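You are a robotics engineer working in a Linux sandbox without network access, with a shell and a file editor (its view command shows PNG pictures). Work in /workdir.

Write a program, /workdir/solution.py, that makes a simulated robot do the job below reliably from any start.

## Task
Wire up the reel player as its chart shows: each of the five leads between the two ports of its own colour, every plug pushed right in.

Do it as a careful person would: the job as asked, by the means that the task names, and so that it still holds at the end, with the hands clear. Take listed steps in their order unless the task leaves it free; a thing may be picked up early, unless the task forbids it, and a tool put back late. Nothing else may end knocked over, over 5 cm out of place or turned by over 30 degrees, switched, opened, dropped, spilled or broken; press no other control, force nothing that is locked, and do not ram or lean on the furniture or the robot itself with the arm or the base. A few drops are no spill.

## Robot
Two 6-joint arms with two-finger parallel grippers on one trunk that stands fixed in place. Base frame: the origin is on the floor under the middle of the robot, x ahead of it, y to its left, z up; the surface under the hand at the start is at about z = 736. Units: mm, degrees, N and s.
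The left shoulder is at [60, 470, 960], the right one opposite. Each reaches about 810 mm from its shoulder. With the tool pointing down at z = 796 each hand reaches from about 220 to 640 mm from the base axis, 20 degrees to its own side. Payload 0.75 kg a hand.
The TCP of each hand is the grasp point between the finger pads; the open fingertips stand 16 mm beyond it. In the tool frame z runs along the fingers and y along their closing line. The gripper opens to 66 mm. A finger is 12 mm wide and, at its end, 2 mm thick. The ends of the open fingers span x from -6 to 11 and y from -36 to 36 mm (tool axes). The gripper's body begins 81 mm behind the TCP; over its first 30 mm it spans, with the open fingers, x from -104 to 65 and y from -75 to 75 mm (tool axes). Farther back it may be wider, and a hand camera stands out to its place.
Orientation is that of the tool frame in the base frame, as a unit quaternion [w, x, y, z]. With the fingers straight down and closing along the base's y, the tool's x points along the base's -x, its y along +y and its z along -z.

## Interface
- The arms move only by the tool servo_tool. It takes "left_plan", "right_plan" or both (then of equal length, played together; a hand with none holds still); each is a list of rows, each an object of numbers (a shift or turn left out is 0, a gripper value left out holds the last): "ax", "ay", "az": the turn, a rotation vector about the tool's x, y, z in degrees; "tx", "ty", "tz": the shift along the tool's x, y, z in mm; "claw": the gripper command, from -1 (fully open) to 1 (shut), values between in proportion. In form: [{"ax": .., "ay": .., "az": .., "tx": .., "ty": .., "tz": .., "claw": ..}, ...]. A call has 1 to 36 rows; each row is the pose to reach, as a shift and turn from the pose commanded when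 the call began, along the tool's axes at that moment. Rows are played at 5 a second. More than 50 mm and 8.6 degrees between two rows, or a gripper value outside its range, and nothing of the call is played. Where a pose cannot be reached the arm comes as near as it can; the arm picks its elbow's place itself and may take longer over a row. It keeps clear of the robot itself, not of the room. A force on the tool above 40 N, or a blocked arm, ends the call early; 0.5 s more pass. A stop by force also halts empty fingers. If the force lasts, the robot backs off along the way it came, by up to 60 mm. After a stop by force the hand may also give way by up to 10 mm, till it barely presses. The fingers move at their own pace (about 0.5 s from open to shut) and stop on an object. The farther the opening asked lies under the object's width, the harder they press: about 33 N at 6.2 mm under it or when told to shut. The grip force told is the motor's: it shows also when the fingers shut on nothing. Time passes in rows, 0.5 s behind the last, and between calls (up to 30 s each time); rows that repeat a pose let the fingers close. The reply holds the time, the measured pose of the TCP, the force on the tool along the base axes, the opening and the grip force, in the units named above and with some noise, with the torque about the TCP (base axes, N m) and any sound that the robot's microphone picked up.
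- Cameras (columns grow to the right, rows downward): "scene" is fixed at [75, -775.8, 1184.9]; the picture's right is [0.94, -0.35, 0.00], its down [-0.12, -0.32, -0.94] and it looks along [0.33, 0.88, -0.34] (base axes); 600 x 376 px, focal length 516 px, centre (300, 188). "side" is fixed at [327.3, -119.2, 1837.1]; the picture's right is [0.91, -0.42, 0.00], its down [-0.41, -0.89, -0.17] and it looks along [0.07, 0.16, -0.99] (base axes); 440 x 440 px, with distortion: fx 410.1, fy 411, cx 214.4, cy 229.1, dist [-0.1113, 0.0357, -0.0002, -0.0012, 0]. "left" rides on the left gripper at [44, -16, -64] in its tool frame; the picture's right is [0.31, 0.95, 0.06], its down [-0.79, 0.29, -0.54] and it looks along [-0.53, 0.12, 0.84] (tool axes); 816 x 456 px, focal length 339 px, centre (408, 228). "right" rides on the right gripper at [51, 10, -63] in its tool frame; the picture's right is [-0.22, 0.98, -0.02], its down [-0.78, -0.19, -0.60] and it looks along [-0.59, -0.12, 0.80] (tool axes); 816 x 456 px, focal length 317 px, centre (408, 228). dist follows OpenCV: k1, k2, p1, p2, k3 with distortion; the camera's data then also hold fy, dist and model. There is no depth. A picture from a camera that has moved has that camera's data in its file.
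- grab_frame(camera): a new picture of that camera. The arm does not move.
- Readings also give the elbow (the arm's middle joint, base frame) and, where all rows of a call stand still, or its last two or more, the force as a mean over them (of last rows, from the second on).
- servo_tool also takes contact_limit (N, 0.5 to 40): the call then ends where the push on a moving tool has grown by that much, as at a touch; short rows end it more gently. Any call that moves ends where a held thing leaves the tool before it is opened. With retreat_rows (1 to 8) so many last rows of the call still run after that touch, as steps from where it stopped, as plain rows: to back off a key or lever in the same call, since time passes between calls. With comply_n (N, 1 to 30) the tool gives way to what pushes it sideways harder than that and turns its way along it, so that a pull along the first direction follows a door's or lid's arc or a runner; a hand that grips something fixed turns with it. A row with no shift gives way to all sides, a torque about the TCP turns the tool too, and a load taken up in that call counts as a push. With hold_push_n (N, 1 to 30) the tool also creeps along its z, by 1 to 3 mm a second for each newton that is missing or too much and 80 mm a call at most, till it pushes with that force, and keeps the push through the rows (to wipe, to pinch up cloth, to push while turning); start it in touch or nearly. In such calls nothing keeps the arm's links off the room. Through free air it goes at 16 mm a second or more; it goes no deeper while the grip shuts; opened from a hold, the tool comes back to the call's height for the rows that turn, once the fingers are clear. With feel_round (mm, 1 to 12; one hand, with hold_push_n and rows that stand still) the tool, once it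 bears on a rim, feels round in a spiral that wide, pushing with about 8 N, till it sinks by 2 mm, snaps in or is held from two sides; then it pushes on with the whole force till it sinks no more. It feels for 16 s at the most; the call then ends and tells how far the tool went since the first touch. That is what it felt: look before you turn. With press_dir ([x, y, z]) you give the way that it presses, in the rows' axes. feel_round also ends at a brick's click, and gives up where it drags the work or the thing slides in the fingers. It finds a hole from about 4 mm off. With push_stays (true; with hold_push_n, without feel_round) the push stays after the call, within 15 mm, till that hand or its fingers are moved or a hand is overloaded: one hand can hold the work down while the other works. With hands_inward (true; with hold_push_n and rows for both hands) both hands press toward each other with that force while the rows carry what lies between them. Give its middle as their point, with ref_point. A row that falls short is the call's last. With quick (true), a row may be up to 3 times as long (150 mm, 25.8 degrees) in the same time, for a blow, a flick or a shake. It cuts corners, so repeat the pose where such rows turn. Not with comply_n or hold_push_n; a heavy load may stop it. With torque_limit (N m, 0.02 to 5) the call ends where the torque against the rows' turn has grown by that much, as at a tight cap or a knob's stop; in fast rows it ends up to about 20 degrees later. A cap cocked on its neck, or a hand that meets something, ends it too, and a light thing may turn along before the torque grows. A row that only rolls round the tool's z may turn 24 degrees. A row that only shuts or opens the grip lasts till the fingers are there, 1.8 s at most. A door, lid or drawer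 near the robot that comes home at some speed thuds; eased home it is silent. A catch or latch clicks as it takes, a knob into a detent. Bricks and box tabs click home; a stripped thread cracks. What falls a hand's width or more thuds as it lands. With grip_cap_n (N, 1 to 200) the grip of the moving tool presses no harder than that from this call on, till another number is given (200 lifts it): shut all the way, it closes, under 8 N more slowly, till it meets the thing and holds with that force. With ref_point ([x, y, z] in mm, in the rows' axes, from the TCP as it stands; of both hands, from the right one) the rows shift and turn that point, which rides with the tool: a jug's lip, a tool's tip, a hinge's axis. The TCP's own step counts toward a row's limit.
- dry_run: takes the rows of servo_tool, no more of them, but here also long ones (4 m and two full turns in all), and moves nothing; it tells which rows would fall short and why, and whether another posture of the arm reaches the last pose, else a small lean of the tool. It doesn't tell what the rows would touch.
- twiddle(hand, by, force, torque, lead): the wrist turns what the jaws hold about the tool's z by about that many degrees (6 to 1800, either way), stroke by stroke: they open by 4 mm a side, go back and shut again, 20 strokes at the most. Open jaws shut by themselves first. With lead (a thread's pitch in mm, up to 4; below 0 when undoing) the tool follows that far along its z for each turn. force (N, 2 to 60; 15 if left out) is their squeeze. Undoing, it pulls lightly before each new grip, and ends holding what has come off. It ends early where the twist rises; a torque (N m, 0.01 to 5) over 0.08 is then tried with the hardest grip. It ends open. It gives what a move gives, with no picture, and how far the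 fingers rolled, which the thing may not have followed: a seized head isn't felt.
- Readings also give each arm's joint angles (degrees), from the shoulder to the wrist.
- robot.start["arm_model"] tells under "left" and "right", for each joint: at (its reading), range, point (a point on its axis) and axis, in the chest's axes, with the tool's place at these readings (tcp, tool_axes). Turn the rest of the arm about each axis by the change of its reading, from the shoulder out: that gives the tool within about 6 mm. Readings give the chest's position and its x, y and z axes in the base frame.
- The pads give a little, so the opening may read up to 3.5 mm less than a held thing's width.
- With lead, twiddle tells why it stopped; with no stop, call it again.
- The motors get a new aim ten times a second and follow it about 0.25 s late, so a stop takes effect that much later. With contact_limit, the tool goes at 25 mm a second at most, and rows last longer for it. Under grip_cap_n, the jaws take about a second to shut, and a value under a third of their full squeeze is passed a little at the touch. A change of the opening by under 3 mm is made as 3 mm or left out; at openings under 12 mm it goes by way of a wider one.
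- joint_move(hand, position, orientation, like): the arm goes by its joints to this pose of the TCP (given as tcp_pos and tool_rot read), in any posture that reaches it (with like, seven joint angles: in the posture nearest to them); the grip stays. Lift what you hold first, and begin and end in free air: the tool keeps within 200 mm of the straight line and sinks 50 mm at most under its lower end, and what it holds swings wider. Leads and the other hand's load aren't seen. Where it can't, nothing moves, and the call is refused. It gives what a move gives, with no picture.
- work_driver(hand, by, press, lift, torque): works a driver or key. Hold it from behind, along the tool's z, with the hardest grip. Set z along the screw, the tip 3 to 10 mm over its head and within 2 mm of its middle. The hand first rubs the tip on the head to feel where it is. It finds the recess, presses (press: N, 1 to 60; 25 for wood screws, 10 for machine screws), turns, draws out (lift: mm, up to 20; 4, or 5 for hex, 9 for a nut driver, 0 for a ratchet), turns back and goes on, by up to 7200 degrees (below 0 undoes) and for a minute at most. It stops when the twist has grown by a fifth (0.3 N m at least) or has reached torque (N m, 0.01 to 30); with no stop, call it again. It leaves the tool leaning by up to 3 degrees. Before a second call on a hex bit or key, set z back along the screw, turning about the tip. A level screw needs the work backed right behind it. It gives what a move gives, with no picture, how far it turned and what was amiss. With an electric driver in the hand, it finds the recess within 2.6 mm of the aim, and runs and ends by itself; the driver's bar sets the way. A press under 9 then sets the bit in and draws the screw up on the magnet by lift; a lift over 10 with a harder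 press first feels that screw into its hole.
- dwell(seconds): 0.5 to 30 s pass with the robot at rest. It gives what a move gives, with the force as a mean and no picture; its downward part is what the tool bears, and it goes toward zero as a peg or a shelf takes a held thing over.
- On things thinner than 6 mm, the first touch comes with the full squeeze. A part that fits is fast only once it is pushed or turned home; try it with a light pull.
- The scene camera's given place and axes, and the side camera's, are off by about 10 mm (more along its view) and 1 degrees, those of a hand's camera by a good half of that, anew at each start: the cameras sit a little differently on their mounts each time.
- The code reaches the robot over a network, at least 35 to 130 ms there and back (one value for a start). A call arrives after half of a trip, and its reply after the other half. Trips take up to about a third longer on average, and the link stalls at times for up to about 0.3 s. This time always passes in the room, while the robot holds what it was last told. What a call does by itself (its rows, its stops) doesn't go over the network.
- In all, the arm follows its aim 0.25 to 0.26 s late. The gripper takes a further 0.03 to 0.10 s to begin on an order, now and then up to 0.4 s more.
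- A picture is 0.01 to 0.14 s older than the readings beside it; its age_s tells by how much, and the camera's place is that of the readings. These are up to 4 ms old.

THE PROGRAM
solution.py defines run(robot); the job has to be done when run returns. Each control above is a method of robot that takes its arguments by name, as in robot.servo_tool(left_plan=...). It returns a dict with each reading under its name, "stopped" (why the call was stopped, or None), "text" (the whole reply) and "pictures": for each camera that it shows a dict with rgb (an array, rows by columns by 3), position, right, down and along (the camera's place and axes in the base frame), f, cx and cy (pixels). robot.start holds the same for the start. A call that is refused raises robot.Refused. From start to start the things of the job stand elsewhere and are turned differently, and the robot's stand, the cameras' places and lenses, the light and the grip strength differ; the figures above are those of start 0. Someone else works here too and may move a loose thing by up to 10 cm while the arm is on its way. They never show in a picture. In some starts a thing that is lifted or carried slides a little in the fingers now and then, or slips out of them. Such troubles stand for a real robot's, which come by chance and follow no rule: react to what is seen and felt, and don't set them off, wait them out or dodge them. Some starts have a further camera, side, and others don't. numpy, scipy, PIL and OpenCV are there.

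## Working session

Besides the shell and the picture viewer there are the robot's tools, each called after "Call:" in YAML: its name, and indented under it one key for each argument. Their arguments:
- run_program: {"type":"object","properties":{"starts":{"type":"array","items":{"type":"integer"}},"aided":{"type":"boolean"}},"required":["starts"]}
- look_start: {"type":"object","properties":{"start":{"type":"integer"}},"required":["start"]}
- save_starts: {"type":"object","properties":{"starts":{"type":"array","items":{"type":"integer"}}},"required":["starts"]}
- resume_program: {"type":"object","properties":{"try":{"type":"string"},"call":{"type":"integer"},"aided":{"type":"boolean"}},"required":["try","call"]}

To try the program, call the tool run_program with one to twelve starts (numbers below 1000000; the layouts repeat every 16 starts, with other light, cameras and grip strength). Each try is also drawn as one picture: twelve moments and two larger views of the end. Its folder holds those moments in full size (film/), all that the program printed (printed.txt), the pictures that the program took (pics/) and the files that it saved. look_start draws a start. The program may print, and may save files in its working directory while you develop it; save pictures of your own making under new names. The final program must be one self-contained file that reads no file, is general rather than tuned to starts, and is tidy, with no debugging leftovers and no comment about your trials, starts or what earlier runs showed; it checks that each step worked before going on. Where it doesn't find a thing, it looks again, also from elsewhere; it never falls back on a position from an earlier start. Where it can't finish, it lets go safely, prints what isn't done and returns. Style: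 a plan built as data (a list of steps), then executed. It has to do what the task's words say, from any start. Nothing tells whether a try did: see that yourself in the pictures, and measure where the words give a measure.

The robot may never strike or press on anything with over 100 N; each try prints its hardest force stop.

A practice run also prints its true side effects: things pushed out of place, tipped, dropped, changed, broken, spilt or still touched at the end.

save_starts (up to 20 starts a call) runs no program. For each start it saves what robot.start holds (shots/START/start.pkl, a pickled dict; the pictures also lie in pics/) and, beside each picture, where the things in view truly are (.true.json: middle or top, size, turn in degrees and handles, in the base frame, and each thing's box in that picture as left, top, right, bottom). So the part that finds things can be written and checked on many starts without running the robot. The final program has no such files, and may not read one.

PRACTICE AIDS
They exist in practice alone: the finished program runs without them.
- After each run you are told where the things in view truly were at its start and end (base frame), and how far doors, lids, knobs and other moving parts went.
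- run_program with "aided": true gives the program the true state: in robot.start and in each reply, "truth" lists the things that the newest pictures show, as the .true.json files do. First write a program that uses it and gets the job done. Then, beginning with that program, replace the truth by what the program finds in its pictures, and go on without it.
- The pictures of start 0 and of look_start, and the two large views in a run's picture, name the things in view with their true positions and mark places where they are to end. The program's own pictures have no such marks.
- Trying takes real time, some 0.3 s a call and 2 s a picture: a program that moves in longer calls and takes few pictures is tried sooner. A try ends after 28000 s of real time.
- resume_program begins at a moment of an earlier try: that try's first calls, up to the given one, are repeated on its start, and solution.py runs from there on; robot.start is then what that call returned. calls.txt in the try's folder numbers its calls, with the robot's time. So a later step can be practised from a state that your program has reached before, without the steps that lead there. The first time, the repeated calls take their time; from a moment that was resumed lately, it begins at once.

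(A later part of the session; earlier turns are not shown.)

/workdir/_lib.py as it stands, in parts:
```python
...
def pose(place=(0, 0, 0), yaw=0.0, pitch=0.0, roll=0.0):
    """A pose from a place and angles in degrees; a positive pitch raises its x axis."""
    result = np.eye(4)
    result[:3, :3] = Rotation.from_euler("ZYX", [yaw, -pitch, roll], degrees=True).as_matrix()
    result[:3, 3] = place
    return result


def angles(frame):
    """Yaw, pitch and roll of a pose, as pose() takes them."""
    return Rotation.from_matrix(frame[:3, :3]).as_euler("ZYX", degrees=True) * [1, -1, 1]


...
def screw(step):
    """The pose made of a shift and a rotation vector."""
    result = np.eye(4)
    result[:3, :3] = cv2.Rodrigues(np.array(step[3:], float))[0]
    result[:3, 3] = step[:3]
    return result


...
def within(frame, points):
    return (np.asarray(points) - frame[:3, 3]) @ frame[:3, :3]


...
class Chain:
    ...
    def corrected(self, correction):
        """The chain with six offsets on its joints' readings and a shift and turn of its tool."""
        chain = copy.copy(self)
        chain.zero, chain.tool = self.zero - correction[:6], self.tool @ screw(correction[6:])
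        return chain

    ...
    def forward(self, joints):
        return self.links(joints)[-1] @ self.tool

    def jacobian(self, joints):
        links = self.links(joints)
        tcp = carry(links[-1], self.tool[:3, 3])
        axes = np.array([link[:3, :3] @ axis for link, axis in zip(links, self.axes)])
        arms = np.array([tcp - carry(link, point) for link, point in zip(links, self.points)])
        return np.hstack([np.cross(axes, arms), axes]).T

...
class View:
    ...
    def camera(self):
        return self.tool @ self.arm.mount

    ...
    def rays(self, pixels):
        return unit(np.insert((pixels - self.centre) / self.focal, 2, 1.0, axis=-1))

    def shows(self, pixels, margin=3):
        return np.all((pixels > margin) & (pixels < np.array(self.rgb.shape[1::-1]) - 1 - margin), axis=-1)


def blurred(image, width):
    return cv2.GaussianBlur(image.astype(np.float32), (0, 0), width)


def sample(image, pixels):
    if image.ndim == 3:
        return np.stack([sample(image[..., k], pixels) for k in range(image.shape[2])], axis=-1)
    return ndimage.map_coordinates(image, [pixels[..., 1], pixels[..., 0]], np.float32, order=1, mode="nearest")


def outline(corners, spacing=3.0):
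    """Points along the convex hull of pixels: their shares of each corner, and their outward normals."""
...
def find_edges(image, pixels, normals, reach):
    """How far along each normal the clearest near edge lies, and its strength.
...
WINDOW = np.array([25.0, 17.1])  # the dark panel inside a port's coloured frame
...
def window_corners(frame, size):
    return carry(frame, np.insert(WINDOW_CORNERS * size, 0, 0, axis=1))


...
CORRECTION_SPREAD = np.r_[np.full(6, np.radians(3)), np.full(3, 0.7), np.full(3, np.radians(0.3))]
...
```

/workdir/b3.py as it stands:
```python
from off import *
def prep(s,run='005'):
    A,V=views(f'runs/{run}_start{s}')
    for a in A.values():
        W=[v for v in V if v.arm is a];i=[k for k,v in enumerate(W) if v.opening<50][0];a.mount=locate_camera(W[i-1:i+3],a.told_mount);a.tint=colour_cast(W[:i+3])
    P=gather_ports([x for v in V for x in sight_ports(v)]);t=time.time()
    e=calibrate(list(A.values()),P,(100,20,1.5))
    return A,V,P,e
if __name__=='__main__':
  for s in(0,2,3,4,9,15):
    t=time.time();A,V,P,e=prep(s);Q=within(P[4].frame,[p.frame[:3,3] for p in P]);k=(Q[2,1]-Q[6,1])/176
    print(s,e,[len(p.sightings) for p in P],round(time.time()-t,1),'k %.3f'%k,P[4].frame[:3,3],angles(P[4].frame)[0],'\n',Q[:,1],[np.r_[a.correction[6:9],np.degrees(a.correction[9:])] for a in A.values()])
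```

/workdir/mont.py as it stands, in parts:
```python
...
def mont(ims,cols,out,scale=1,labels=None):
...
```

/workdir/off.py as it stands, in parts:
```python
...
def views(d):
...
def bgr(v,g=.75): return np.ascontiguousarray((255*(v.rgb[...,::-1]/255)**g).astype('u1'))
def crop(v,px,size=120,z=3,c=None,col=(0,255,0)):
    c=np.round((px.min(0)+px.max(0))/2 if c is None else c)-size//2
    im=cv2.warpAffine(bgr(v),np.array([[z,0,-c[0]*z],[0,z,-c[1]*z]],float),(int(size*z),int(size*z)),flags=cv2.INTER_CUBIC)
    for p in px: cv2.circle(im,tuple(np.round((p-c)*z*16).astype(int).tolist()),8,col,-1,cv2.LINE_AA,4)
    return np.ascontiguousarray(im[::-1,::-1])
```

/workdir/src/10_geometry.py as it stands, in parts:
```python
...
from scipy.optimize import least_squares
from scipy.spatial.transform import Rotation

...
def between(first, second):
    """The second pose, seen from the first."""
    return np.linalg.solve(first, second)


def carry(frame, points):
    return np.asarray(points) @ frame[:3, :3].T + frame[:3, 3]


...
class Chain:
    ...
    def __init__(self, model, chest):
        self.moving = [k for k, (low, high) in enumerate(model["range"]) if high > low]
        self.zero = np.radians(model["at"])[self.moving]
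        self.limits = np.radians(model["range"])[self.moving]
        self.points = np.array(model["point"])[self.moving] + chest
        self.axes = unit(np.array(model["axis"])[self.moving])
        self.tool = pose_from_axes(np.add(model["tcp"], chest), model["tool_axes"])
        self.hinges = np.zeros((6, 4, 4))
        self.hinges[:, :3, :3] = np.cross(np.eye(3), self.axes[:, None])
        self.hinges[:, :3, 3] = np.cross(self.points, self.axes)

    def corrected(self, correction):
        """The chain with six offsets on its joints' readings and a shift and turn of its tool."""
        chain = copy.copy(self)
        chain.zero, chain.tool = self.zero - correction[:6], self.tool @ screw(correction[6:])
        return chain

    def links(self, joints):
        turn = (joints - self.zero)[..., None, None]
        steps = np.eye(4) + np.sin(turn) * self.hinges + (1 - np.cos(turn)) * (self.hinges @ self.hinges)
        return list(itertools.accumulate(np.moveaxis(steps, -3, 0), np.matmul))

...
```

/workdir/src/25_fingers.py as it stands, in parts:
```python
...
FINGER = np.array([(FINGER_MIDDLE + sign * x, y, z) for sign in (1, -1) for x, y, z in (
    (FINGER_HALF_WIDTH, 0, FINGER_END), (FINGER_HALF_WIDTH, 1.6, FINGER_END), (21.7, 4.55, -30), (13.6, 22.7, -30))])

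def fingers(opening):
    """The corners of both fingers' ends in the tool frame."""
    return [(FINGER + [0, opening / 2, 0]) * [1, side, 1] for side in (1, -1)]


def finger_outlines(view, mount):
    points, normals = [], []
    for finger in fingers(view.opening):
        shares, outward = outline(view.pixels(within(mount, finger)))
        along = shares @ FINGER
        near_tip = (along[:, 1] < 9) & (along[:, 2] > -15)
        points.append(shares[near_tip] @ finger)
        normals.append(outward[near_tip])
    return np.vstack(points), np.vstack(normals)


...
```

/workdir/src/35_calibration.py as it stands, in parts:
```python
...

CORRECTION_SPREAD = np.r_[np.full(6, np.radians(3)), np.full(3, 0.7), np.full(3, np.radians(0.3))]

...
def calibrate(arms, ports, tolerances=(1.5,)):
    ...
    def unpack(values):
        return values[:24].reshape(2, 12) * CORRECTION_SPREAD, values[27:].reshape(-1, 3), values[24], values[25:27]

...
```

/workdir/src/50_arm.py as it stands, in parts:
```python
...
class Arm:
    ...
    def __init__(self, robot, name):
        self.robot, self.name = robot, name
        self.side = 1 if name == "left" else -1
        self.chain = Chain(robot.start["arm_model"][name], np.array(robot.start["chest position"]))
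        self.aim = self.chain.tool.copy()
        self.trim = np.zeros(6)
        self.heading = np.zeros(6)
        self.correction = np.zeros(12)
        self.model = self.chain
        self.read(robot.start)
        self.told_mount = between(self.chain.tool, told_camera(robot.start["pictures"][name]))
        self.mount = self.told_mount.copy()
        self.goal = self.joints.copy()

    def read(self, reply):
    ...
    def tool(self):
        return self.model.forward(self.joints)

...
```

View /workdir/v/m.png

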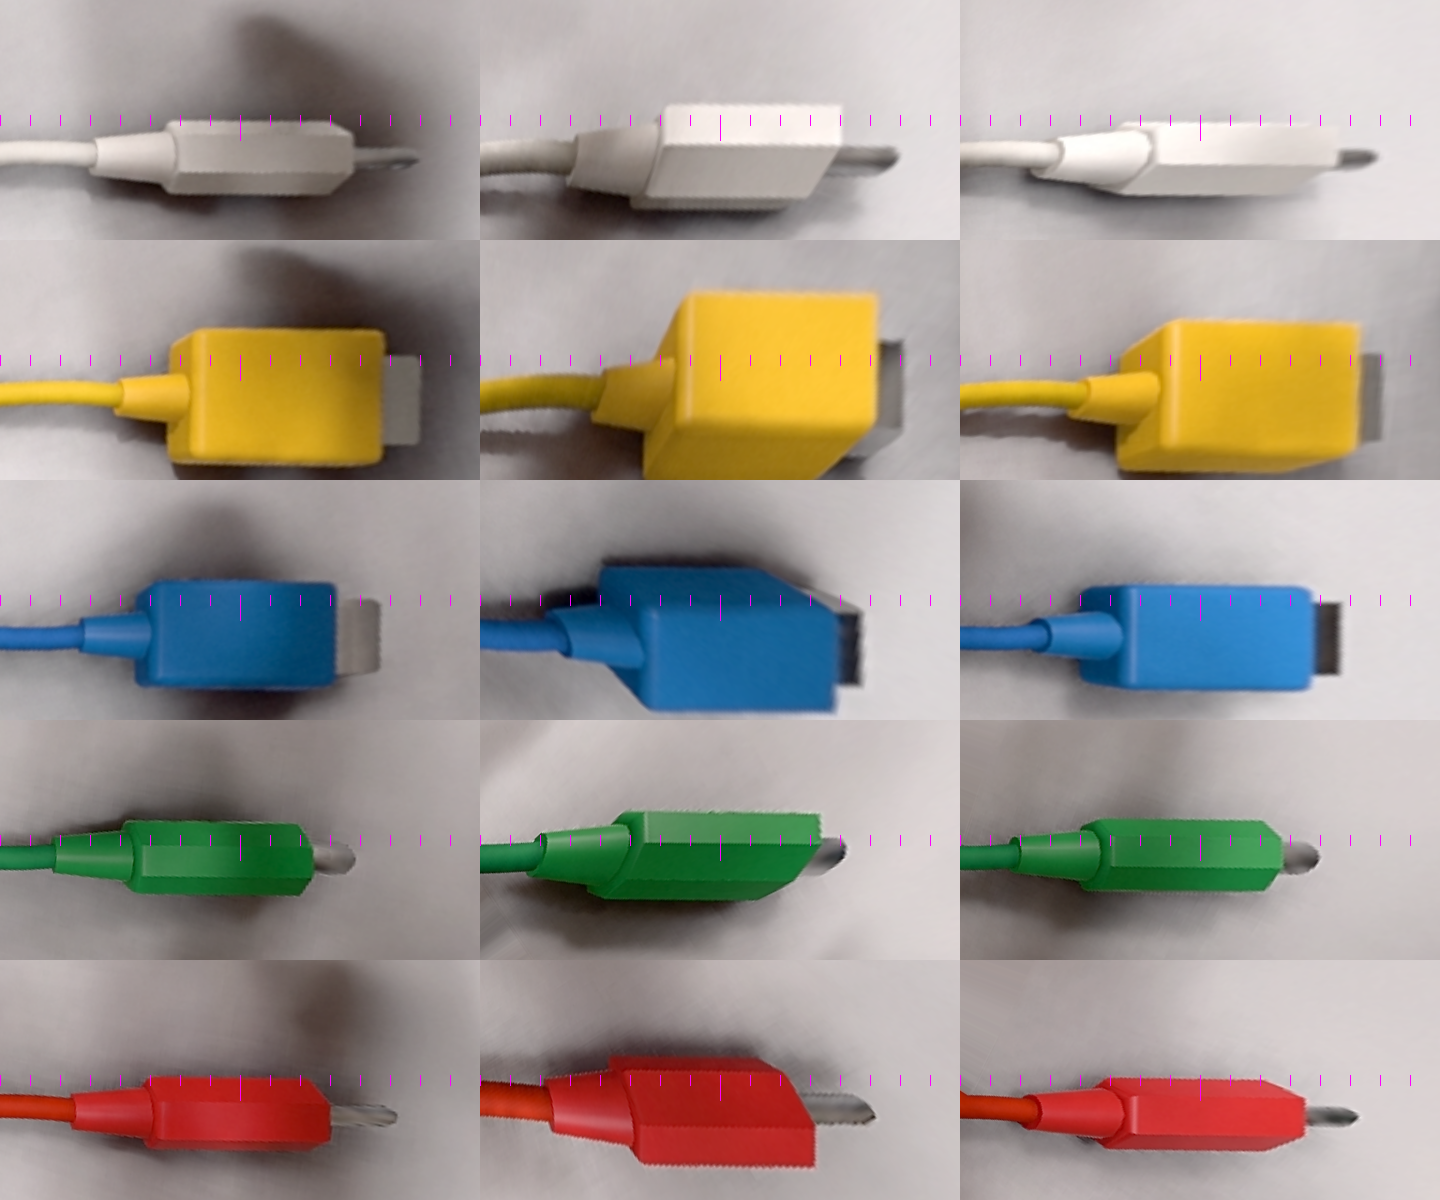

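```bash
cd /workdir && cat > c3.py <<'EOF'
from b3 import *
for s,run in((1,'006'),(0,'005'),(2,'005'),(3,'005'),(9,'005'),(15,'005')):
    A,V,P,e=prep(s,run);arms=list(A.values());S=[x for p in P for x in p.sightings];pi=np.repeat(np.arange(10),[len(p.sightings) for p in P])
    q=np.array([x.view.joints for x in S]);ai=np.array([arms.index(x.view.arm) for x in S]);f=np.array([x.view.focal for x in S]);px=np.array([x.corners-x.view.centre for x in S]);R=np.r_[1,1,1,.01745,.01745,.01745]
    lev=np.array([x.view.arm.chain.jacobian(x.view.joints)[2] for x in S])/400
    def err(x):
        C=np.zeros((len(S),4,4))
        for k,a in enumerate(arms): C[ai==k]=pose((0,0,800),0,x[57],x[58])@pose((0,0,-800))@pose((60,a.side*470,960))@screw(x[59+6*k:65+6*k]*R)@pose((-60,-a.side*470,-960))@a.chain.corrected(x[k*12:k*12+12]*CORRECTION_SPREAD).forward(q[ai==k]-np.radians(x[71:77])*lev[ai==k])@a.mount
        W=x[27:57].reshape(10,3)[pi,None]+window_corners(pose(yaw=x[24]),x[25:27]);c=(W-C[:,None,:3,3])@C[:,:3,:3]
        return f[:,None,None]*c[...,:2]/c[...,2:]-px
    for nm,w in(('none',(0,0,0)),('tilt',(1,0,0)),('base',(1,1,0)),('grav',(1,0,1))):
        sp=np.r_[[w[0]]*2,np.array([3,3,3,.5,.5,.5]*2)*w[1],[w[2]]*6]+1e-4
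        def res(x):
            e=err(x);m=e.mean(1,keepdims=True);pl=x[27:57].reshape(10,3)
            return np.r_[m.ravel()/.3,(e-m).ravel()/.5,x[:24],within(pose(pl.mean(0),x[24]),pl)[:,::2].ravel()/.1,x[57:]/sp]
        x=np.concatenate([a.correction/CORRECTION_SPREAD for a in arms]+[angles(P[0].frame)[:1],WINDOW]+[p.frame[:3,3] for p in P]+[np.zeros(20)])
        r=least_squares(res,x,loss='cauchy',f_scale=1.5,x_scale='jac',max_nfev=40);x=r.x;e=np.linalg.norm(err(x).mean(1),axis=1)
        print(s,nm,'cost %.0f'%r.cost,np.percentile(e,[50,90]),x[39:42],x[57:][sp>.01].round(1),np.r_[x[:6],x[12:18]].round(2)*3 if nm=='tilt' else '')
EOF
OPENBLAS_NUM_THREADS=1 python3 c3.py
```

```text
1 none cost 347 [0.28 0.71] [520.14  47.18 778.  ] [] 
1 tilt cost 341 [0.26 0.67] [520.    47.3  776.07] [-0.2 -0.1] [-0.03 -0.06 -0.03  2.43 -1.77  0.6  -0.48  0.12  0.12 -0.96  1.44 -0.27]
1 base cost 321 [0.23 0.67] [519.48  48.42 778.32] [-0.   0.4  0.   1.2  1.7 -0.4  0.8  0.  -0.  -1.2 -1.7 -0.3 -0.7 -0. ] 
1 grav cost 336 [0.24 0.65] [519.93  47.16 776.39] [-0.2 -0.1  0.   0.1  0.   0.1  0.   0. ] 
0 none cost 228 [0.16 0.4 ] [511.7   75.79 770.12] [] 
0 tilt cost 185 [0.16 0.41] [511.56  75.78 770.16] [ 0.1 -0.4] [-0.75  0.3   0.09  2.07  1.5  -0.03  1.38  0.6   0.27 -3.45 -0.75  1.59]
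0 base cost 182 [0.15 0.39] [511.58  75.18 769.16] [ 0.1 -0.5  0.1 -0.4 -1.1  0.2 -0.2  0.  -0.1  0.4  1.1  0.2  0.2  0. ] 
0 grav cost 184 [0.16 0.43] [511.11  75.74 770.88] [ 0.1 -0.4 -0.   0.1 -0.1 -0.   0.1 -0. ] 
2 none cost 122 [0.19 0.49] [505.89 -78.88 792.3 ] [] 
2 tilt cost 115 [0.18 0.51] [505.95 -78.51 789.37] [-0.4 -0.1] [-0.99 -0.36 -0.45  2.22  1.53  1.32 -0.81 -0.33 -0.42  1.95  1.02  0.33]
2 base cost 103 [0.14 0.36] [504.38 -78.08 788.15] [-0.4  0.2  0.   1.6  0.7 -0.2  0.6  0.  -0.  -1.6 -0.7 -0.1 -0.3 -0. ] 
2 grav cost 109 [0.15 0.44] [506.13 -78.59 789.99] [-0.5 -0.1  0.   0.1  0.  -0.1 -0.3 -0. ] 
3 none cost 126 [0.22 0.65] [516.83 -47.91 773.79] [] 
3 tilt cost 125 [0.23 0.64] [516.72 -47.73 774.21] [ 0.  -0.1] [-0.9   0.75 -0.51  2.16  0.57 -0.87 -1.83  0.24  0.3   4.92 -0.15 -3.69]
3 base cost 92 [0.14 0.3 ] [514.34 -47.85 775.79] [ 0.2 -0.1 -0.   3.6 -0.8 -0.   0.2  0.   0.1 -3.6  0.8  0.6 -0.2 -0. ] 
3 grav cost 117 [0.21 0.55] [515.93 -47.82 777.07] [-0.1 -0.1 -0.   0.3 -0.3 -0.4 -0.2 -0. ] 
9 none cost 119 [0.15 0.31] [509.78  33.57 779.31] [] 
9 tilt cost 115 [0.17 0.29] [509.69  33.33 778.  ] [-0.2  0.1] [-0.18  0.    0.36 -0.48  0.33 -2.55 -1.02  0.06  0.09  3.51 -0.57 -3.21]
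9 base cost 113 [0.15 0.31] [509.11  33.7  778.73] [-0.   0.2 -0.   0.4  0.5 -0.2  0.3  0.   0.  -0.4 -0.5  0.  -0.3 -0. ] 
9 grav cost 114 [0.15 0.31] [509.91  33.34 777.9 ] [-0.2  0.1  0.  -0.   0.  -0.1 -0.   0. ] 
15 none cost 131 [0.14 0.37] [535.57  28.18 771.7 ] [] 
15 tilt cost 129 [0.13 0.33] [535.43  28.31 768.47] [-0.4 -0.1] [-0.42 -0.06 -0.    0.27 -0.21  3.45 -0.3   0.24 -0.42  1.23 -0.93 -3.87]
15 base cost 125 [0.14 0.33] [534.98  28.95 769.18] [-0.2  0.3  0.   0.2  1.1 -0.3  0.7  0.  -0.  -0.2 -1.1 -0.2 -0.5 -0. ] 
15 grav cost 127 [0.14 0.28] [534.96  28.38 769.23] [-0.4 -0.1  0.   0.1 -0.1 -0.2 -0.1  0. ] 
```

```bash
cd /workdir && python3 - <<'EOF'
p='src/10_geometry.py';s=open(p).read()
s=s.replace('''        """The chain with six offsets on its joints' readings and a shift and turn of its tool."""
        chain = copy.copy(self)
        chain.zero, chain.tool = self.zero - correction[:6], self.tool @ screw(correction[6:])
''','''        """The chain with offsets on its six readings, and with a shift and turn of its tool and of its shoulder."""
        chain = copy.copy(self)
        chain.zero, chain.tool = self.zero - correction[:6], self.tool @ screw(correction[6:12])
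        chain.root = pose(self.points[0]) @ screw(correction[12:]) @ pose(-self.points[0])
''')
s=s.replace("        self.hinges = np.zeros((6, 4, 4))","        self.root = np.eye(4)\n        self.hinges = np.zeros((6, 4, 4))")
s=s.replace("np.matmul))","np.matmul, initial=self.root))[1:]")
s=s.replace("from scipy.spatial.transform","from scipy.spatial import ConvexHull\nfrom scipy.spatial.transform")
open(p,'w').write(s)
p='src/35_calibration.py';s=open(p).read()
s=s.replace("np.r_[np.full(6, np.radians(3)), np.full(3, 0.7), np.full(3, np.radians(0.3))]","np.repeat([np.radians(1), np.radians(3), 0.5, np.radians(0.2), 2.0, np.radians(0.4)], 3)")
s=s.replace("values[:24].reshape(2, 12) * CORRECTION_SPREAD, values[27:].reshape(-1, 3), values[24], values[25:27]","values[:36].reshape(2, 18) * CORRECTION_SPREAD, values[39:].reshape(-1, 3), values[36], values[37:39]").replace("values[:24]","values[:36]")
open(p,'w').write(s)
p='src/50_arm.py';s=open(p).read()
s=s.replace("np.zeros(12)","np.zeros(18)");open(p,'w').write(s)
p='src/25_fingers.py';s=open(p).read()
s=s.replace('''def finger_outlines''','''def behind_fingers(view, points, margin=0.0):
    """Which points, given in the tool frame, the fingers hide from the camera."""
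    hidden = np.zeros(points.shape[:-1], bool)
    for side in (1, -1):
        eye, far = ((place * [1, side, 1] - [0, view.opening / 2, 0]) @ FINGER_FACES[:, :3].T
                    + FINGER_FACES[:, 3] - margin for place in (view.arm.mount[:3, 3], points))
        crossing = eye / (eye - far + 1e-9)
        hidden |= np.where(far < eye, crossing, 0).max(axis=-1) < np.where(far >= eye, crossing, 1).min(axis=-1)
    return hidden


def finger_outlines''')
s=s.replace('''

def fingers(opening)''','''FINGER_FACES = np.unique(ConvexHull(FINGER).equations.round(3), axis=0)
FINGER_FACES = FINGER_FACES[FINGER_FACES[:, 2] > -0.9]  # left open toward the hand


def fingers(opening)''',1)
open(p,'w').write(s)
EOF
cat > src/40_plugs.py <<'EOF'
# ---------------------------------------------------------------- plugs
# A plug's frame lies in the front face of its body, with x along the metal tip: when it is home, that is the port's frame.


def polygon(sides, width):
    turns = (np.arange(sides) + 0.5) * 2 * np.pi / sides
    return np.c_[np.sin(turns), np.cos(turns)] * width / 2


def rectangle(width, height, rounding):
    return polygon(12, 2 * rounding) + np.sign(polygon(12, 1)) * [width / 2 - rounding, height / 2 - rounding]


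def solid(*sections):
    """The corners of a convex part, from pairs of a place along x and the section there."""
    return np.vstack([np.insert(section, 0, x, axis=1) for x, section in sections])


def bevelled(length, section, bevel):
    end = section * (1 - bevel / section.max(axis=0))
    return solid((-length, end), (bevel - length, section), (-bevel, section), (0, end))


class Shape:
    """A kind of plug: its body, the boot behind it, the first bit of its cable, and its metal tip."""

    def __init__(self, sizes, scale):
        sides, length, width, height, boot, thick, thin, tip, tip_width, tip_height = sizes
        if sides == 4:
            body, blade = bevelled(length, rectangle(width, height, 1.2), 0.7), rectangle(tip_width, tip_height, 0.3)
            metal = solid((0, blade), (tip, blade))
        else:
            body, pin = bevelled(length, polygon(sides, width), 0.4), polygon(12, tip_width)
            metal = solid((0, pin), (tip - 0.7, pin), (tip, 0.7 * pin))
        self.parts = [scale * part for part in (
            body, solid((-length, polygon(16, thick)), (-length - boot, polygon(16, thin))),
            solid((-length - boot, polygon(12, 4.2)), (-length - boot - 10, polygon(12, 4.2))), metal)]
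        self.round = sides > 4
        self.length, self.width, self.height = np.ptp(self.parts[0], axis=0)
        self.tip = tip * scale


CHROMA = {"red": (1, -0.6, -0.4), "yellow": (0.4, 0.6, -1), "green": (-0.6, 1, -0.4), "blue": (-1, 0, 1)}


def edge_image(view, colour):
    """The picture in which a plug's outline is sought: for a coloured plug one that rises away from it."""
    rgb = blurred(view.rgb, 0.7) / view.arm.tint
    return rgb if colour == "white" else -rgb @ np.float32(CHROMA[colour])


def inside(corners, pixels, margin):
    faces = ConvexHull(corners, qhull_options="QJ").equations
    return (pixels @ faces[:, :2].T + faces[:, 2]).max(axis=1) < margin


def plug_outline(view, shape, in_tool, shown=(0, 1)):
    """The visible points of a plug's outline, in its own frame, and their normals in the picture."""
    in_camera = between(view.arm.mount, in_tool)
    corners = [view.pixels(carry(in_camera, part)) for part in shape.parts]
    found = []
    for k in shown:
        shares, normals = outline(corners[k], 2.0)
        points = shares @ shape.parts[k]
        pixels = view.pixels(carry(in_camera, points))
        covered = np.any([inside(other, pixels, 1.0) for other in corners[:3] if other is not corners[k]], axis=0)
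        nearer = carry(view.arm.mount, 0.95 * carry(in_camera, points))
        found.append(np.c_[points, normals, pixels][view.shows(pixels) & ~covered & ~behind_fingers(view, nearer)])
    return np.split(np.vstack(found), [3, 5], axis=1)
EOF
cat > c4.py <<'EOF'
from b3 import *
A,V,P,e=prep(1,'006');print(e);N={v.n:v for v in V};ims=[];k=1.0304
D={'white':[6,28,12,0,12,8.5,5.5,13,3.5,0],'yellow':[4,28,20,11,10,7,5,10,14,4.5],'blue':[4,28,16.5,9.5,10,7,5,10,12,4.5],'green':[8,27,13,0,12,8.5,5.5,9.5,5.5,0],'red':[6,28,12,0,12,8.5,5.5,13,3.5,0]}
R=np.r_[1,1,1,.01745,.01745,.01745]
for c,ns,p,yaw,o in(('white',(62,64,66,68,71),(387,165,744),1,(15,-6)),('yellow',(84,86,88,90,92,95),(442,292,744),-2,(19,-6)),('blue',(108,110,112,114,117),(401,37,743),29,(12.5,-5.5)),('green',(130,132,134,136,138,141),(439,-270,744),36,(8,-3)),('red',(154,156,158,160,162,165),(409,-149,744),-13,(11.5,-5.5))):
    F=pose(p,yaw)@pose((*o,0));x=np.r_[np.zeros(6),D[c][1:]];x0=x.copy()
    for reach in(6,4,3,2,2,1.5,1.5):
        sh=Shape([D[c][0],*x[6:]],k);G=F@screw(x[:6]*R);O=[]
        for n in ns:
            v=N[n];ic=between(v.camera,G);cs=[v.pixels(carry(ic,q)) for q in sh.parts]
            for j in(0,1,3):
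                s,nr=outline(cs[j],2.);px=v.pixels(carry(ic,s@sh.parts[j]));ok=~np.any([inside(cs[i],px,1.5) for i in range(3) if i!=j],0)&v.shows(px)
                d,st=find_edges(edge_image(v,c if j<3 else 'white'),px,nr,reach);ok&=st>5;O.append((v,v.camera,j,s[ok],nr[ok],(px+d[:,None]*nr)[ok]))
        def res(x):
            sh=Shape([D[c][0],*x[6:]],k);G=F@screw(x[:6]*R)
            return np.concatenate([((v.pixels(within(C,carry(G,s@sh.parts[j])))-e)*nr).sum(1) for v,C,j,s,nr,e in O]+[(x-x0)/3])
        r=least_squares(res,x,loss='cauchy',f_scale=reach/4);x=r.x
    print(c,x[6:],G[:3,3],angles(G),np.percentile(abs(r.fun),[50,80]))
    for n in (ns[0],ns[1],ns[-1]):
        px=plug_outline(N[n],sh,between(N[n].tool,G),(0,1,3))[2];ims.append(crop(N[n],px,150,2))
mont([ims[i+3*j] for i in range(3) for j in range(5)],5,'v/m.png')
EOF
OPENBLAS_NUM_THREADS=1 python3 c4.py
```

```text
[0.32 0.23 0.25 0.18 0.23 0.22 0.21 0.18 0.25 0.22]
white [26.72 11.84 -0.   12.12  8.5   5.93 12.69  3.23  0.  ] [401.4  160.42 740.99] [ 0.84 -0.63  0.65] [0.19 0.43]
yellow [28.83 20.1  10.99  9.76  7.9   5.84 11.25 12.92  9.71] [459.83 285.95 741.16] [-2.81 -0.4   0.08] [0.3  0.65]
blue [28.67 16.19  9.45  9.61  7.57  5.99  9.2  12.22 -1.31] [414.61  39.38 740.37] [28.67 -0.52  0.32] [0.26 0.66]
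green [26.45 12.08  0.   12.27  8.16  5.77  8.71  5.01  0.  ] [ 448.62 -266.2   739.75] [35.57  0.47 -4.21] [0.29 0.55]
red [26.62 11.77  0.   12.27  8.16  5.83 13.14  3.22  0.  ] [ 420.08 -156.69  738.49] [-13.61   0.5   -0.52] [0.16 0.36]
```

View /workdir/v/m.png

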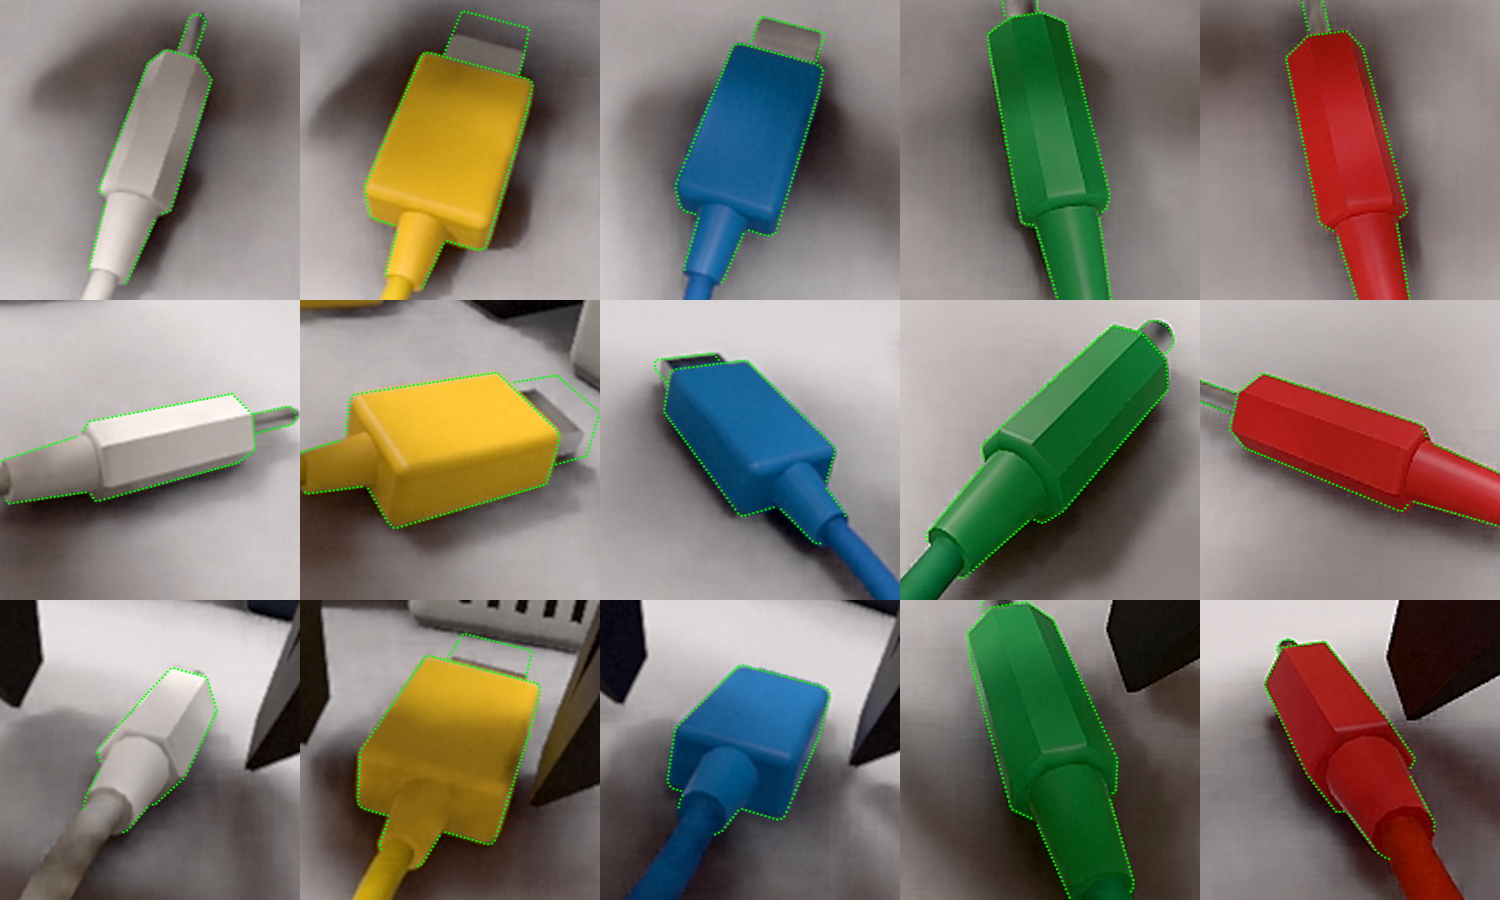

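```bash
cd /workdir
cat > c5.py <<'EOF'
from b3 import *
ims=[]
for s in(0,2,3,4,9,15):
    A,V,P,e=prep(s);pickle.dump((A,V,P),open(f'v/p{s}.pkl','wb'))
    T={tuple(t['centre']) for v in V for t in v.truth if t['name']=='white sound plug'};c=np.mean(list(T),0)
    for v in [V[2],V[6],V[11]]:
        Y,X=np.meshgrid(np.arange(90,-90,-1/1.5),np.arange(70,-90,-1/1.5));W=c+np.dstack([X,Y,0*X]);px=v.pixels(within(v.camera,W))
        im=sample(bgr(v,1),px).astype('u1').copy();m=behind_fingers(v,within(v.tool,W));im[m,2]=90;im[~v.shows(px)]=0;ims.append(im)
mont([ims[i+3*j] for i in range(3) for j in range(6)],6,'v/m.png')
v=V[6];y,x=np.mgrid[:456,:816];ims=[]
for v in(V[6],V[19]):
    m=behind_fingers(v,carry(v.arm.mount,300*v.rays(np.dstack([x,y]))));im=bgr(v);im[m,2]=140;ims.append(im[::-1,::-1])
cv2.imwrite('v/m.png',np.vstack([cv2.imread('v/m.png'),cv2.resize(np.hstack(ims),(1620,452))]))
EOF
OPENBLAS_NUM_THREADS=1 python3 c5.py
```

```text
(no output)
```

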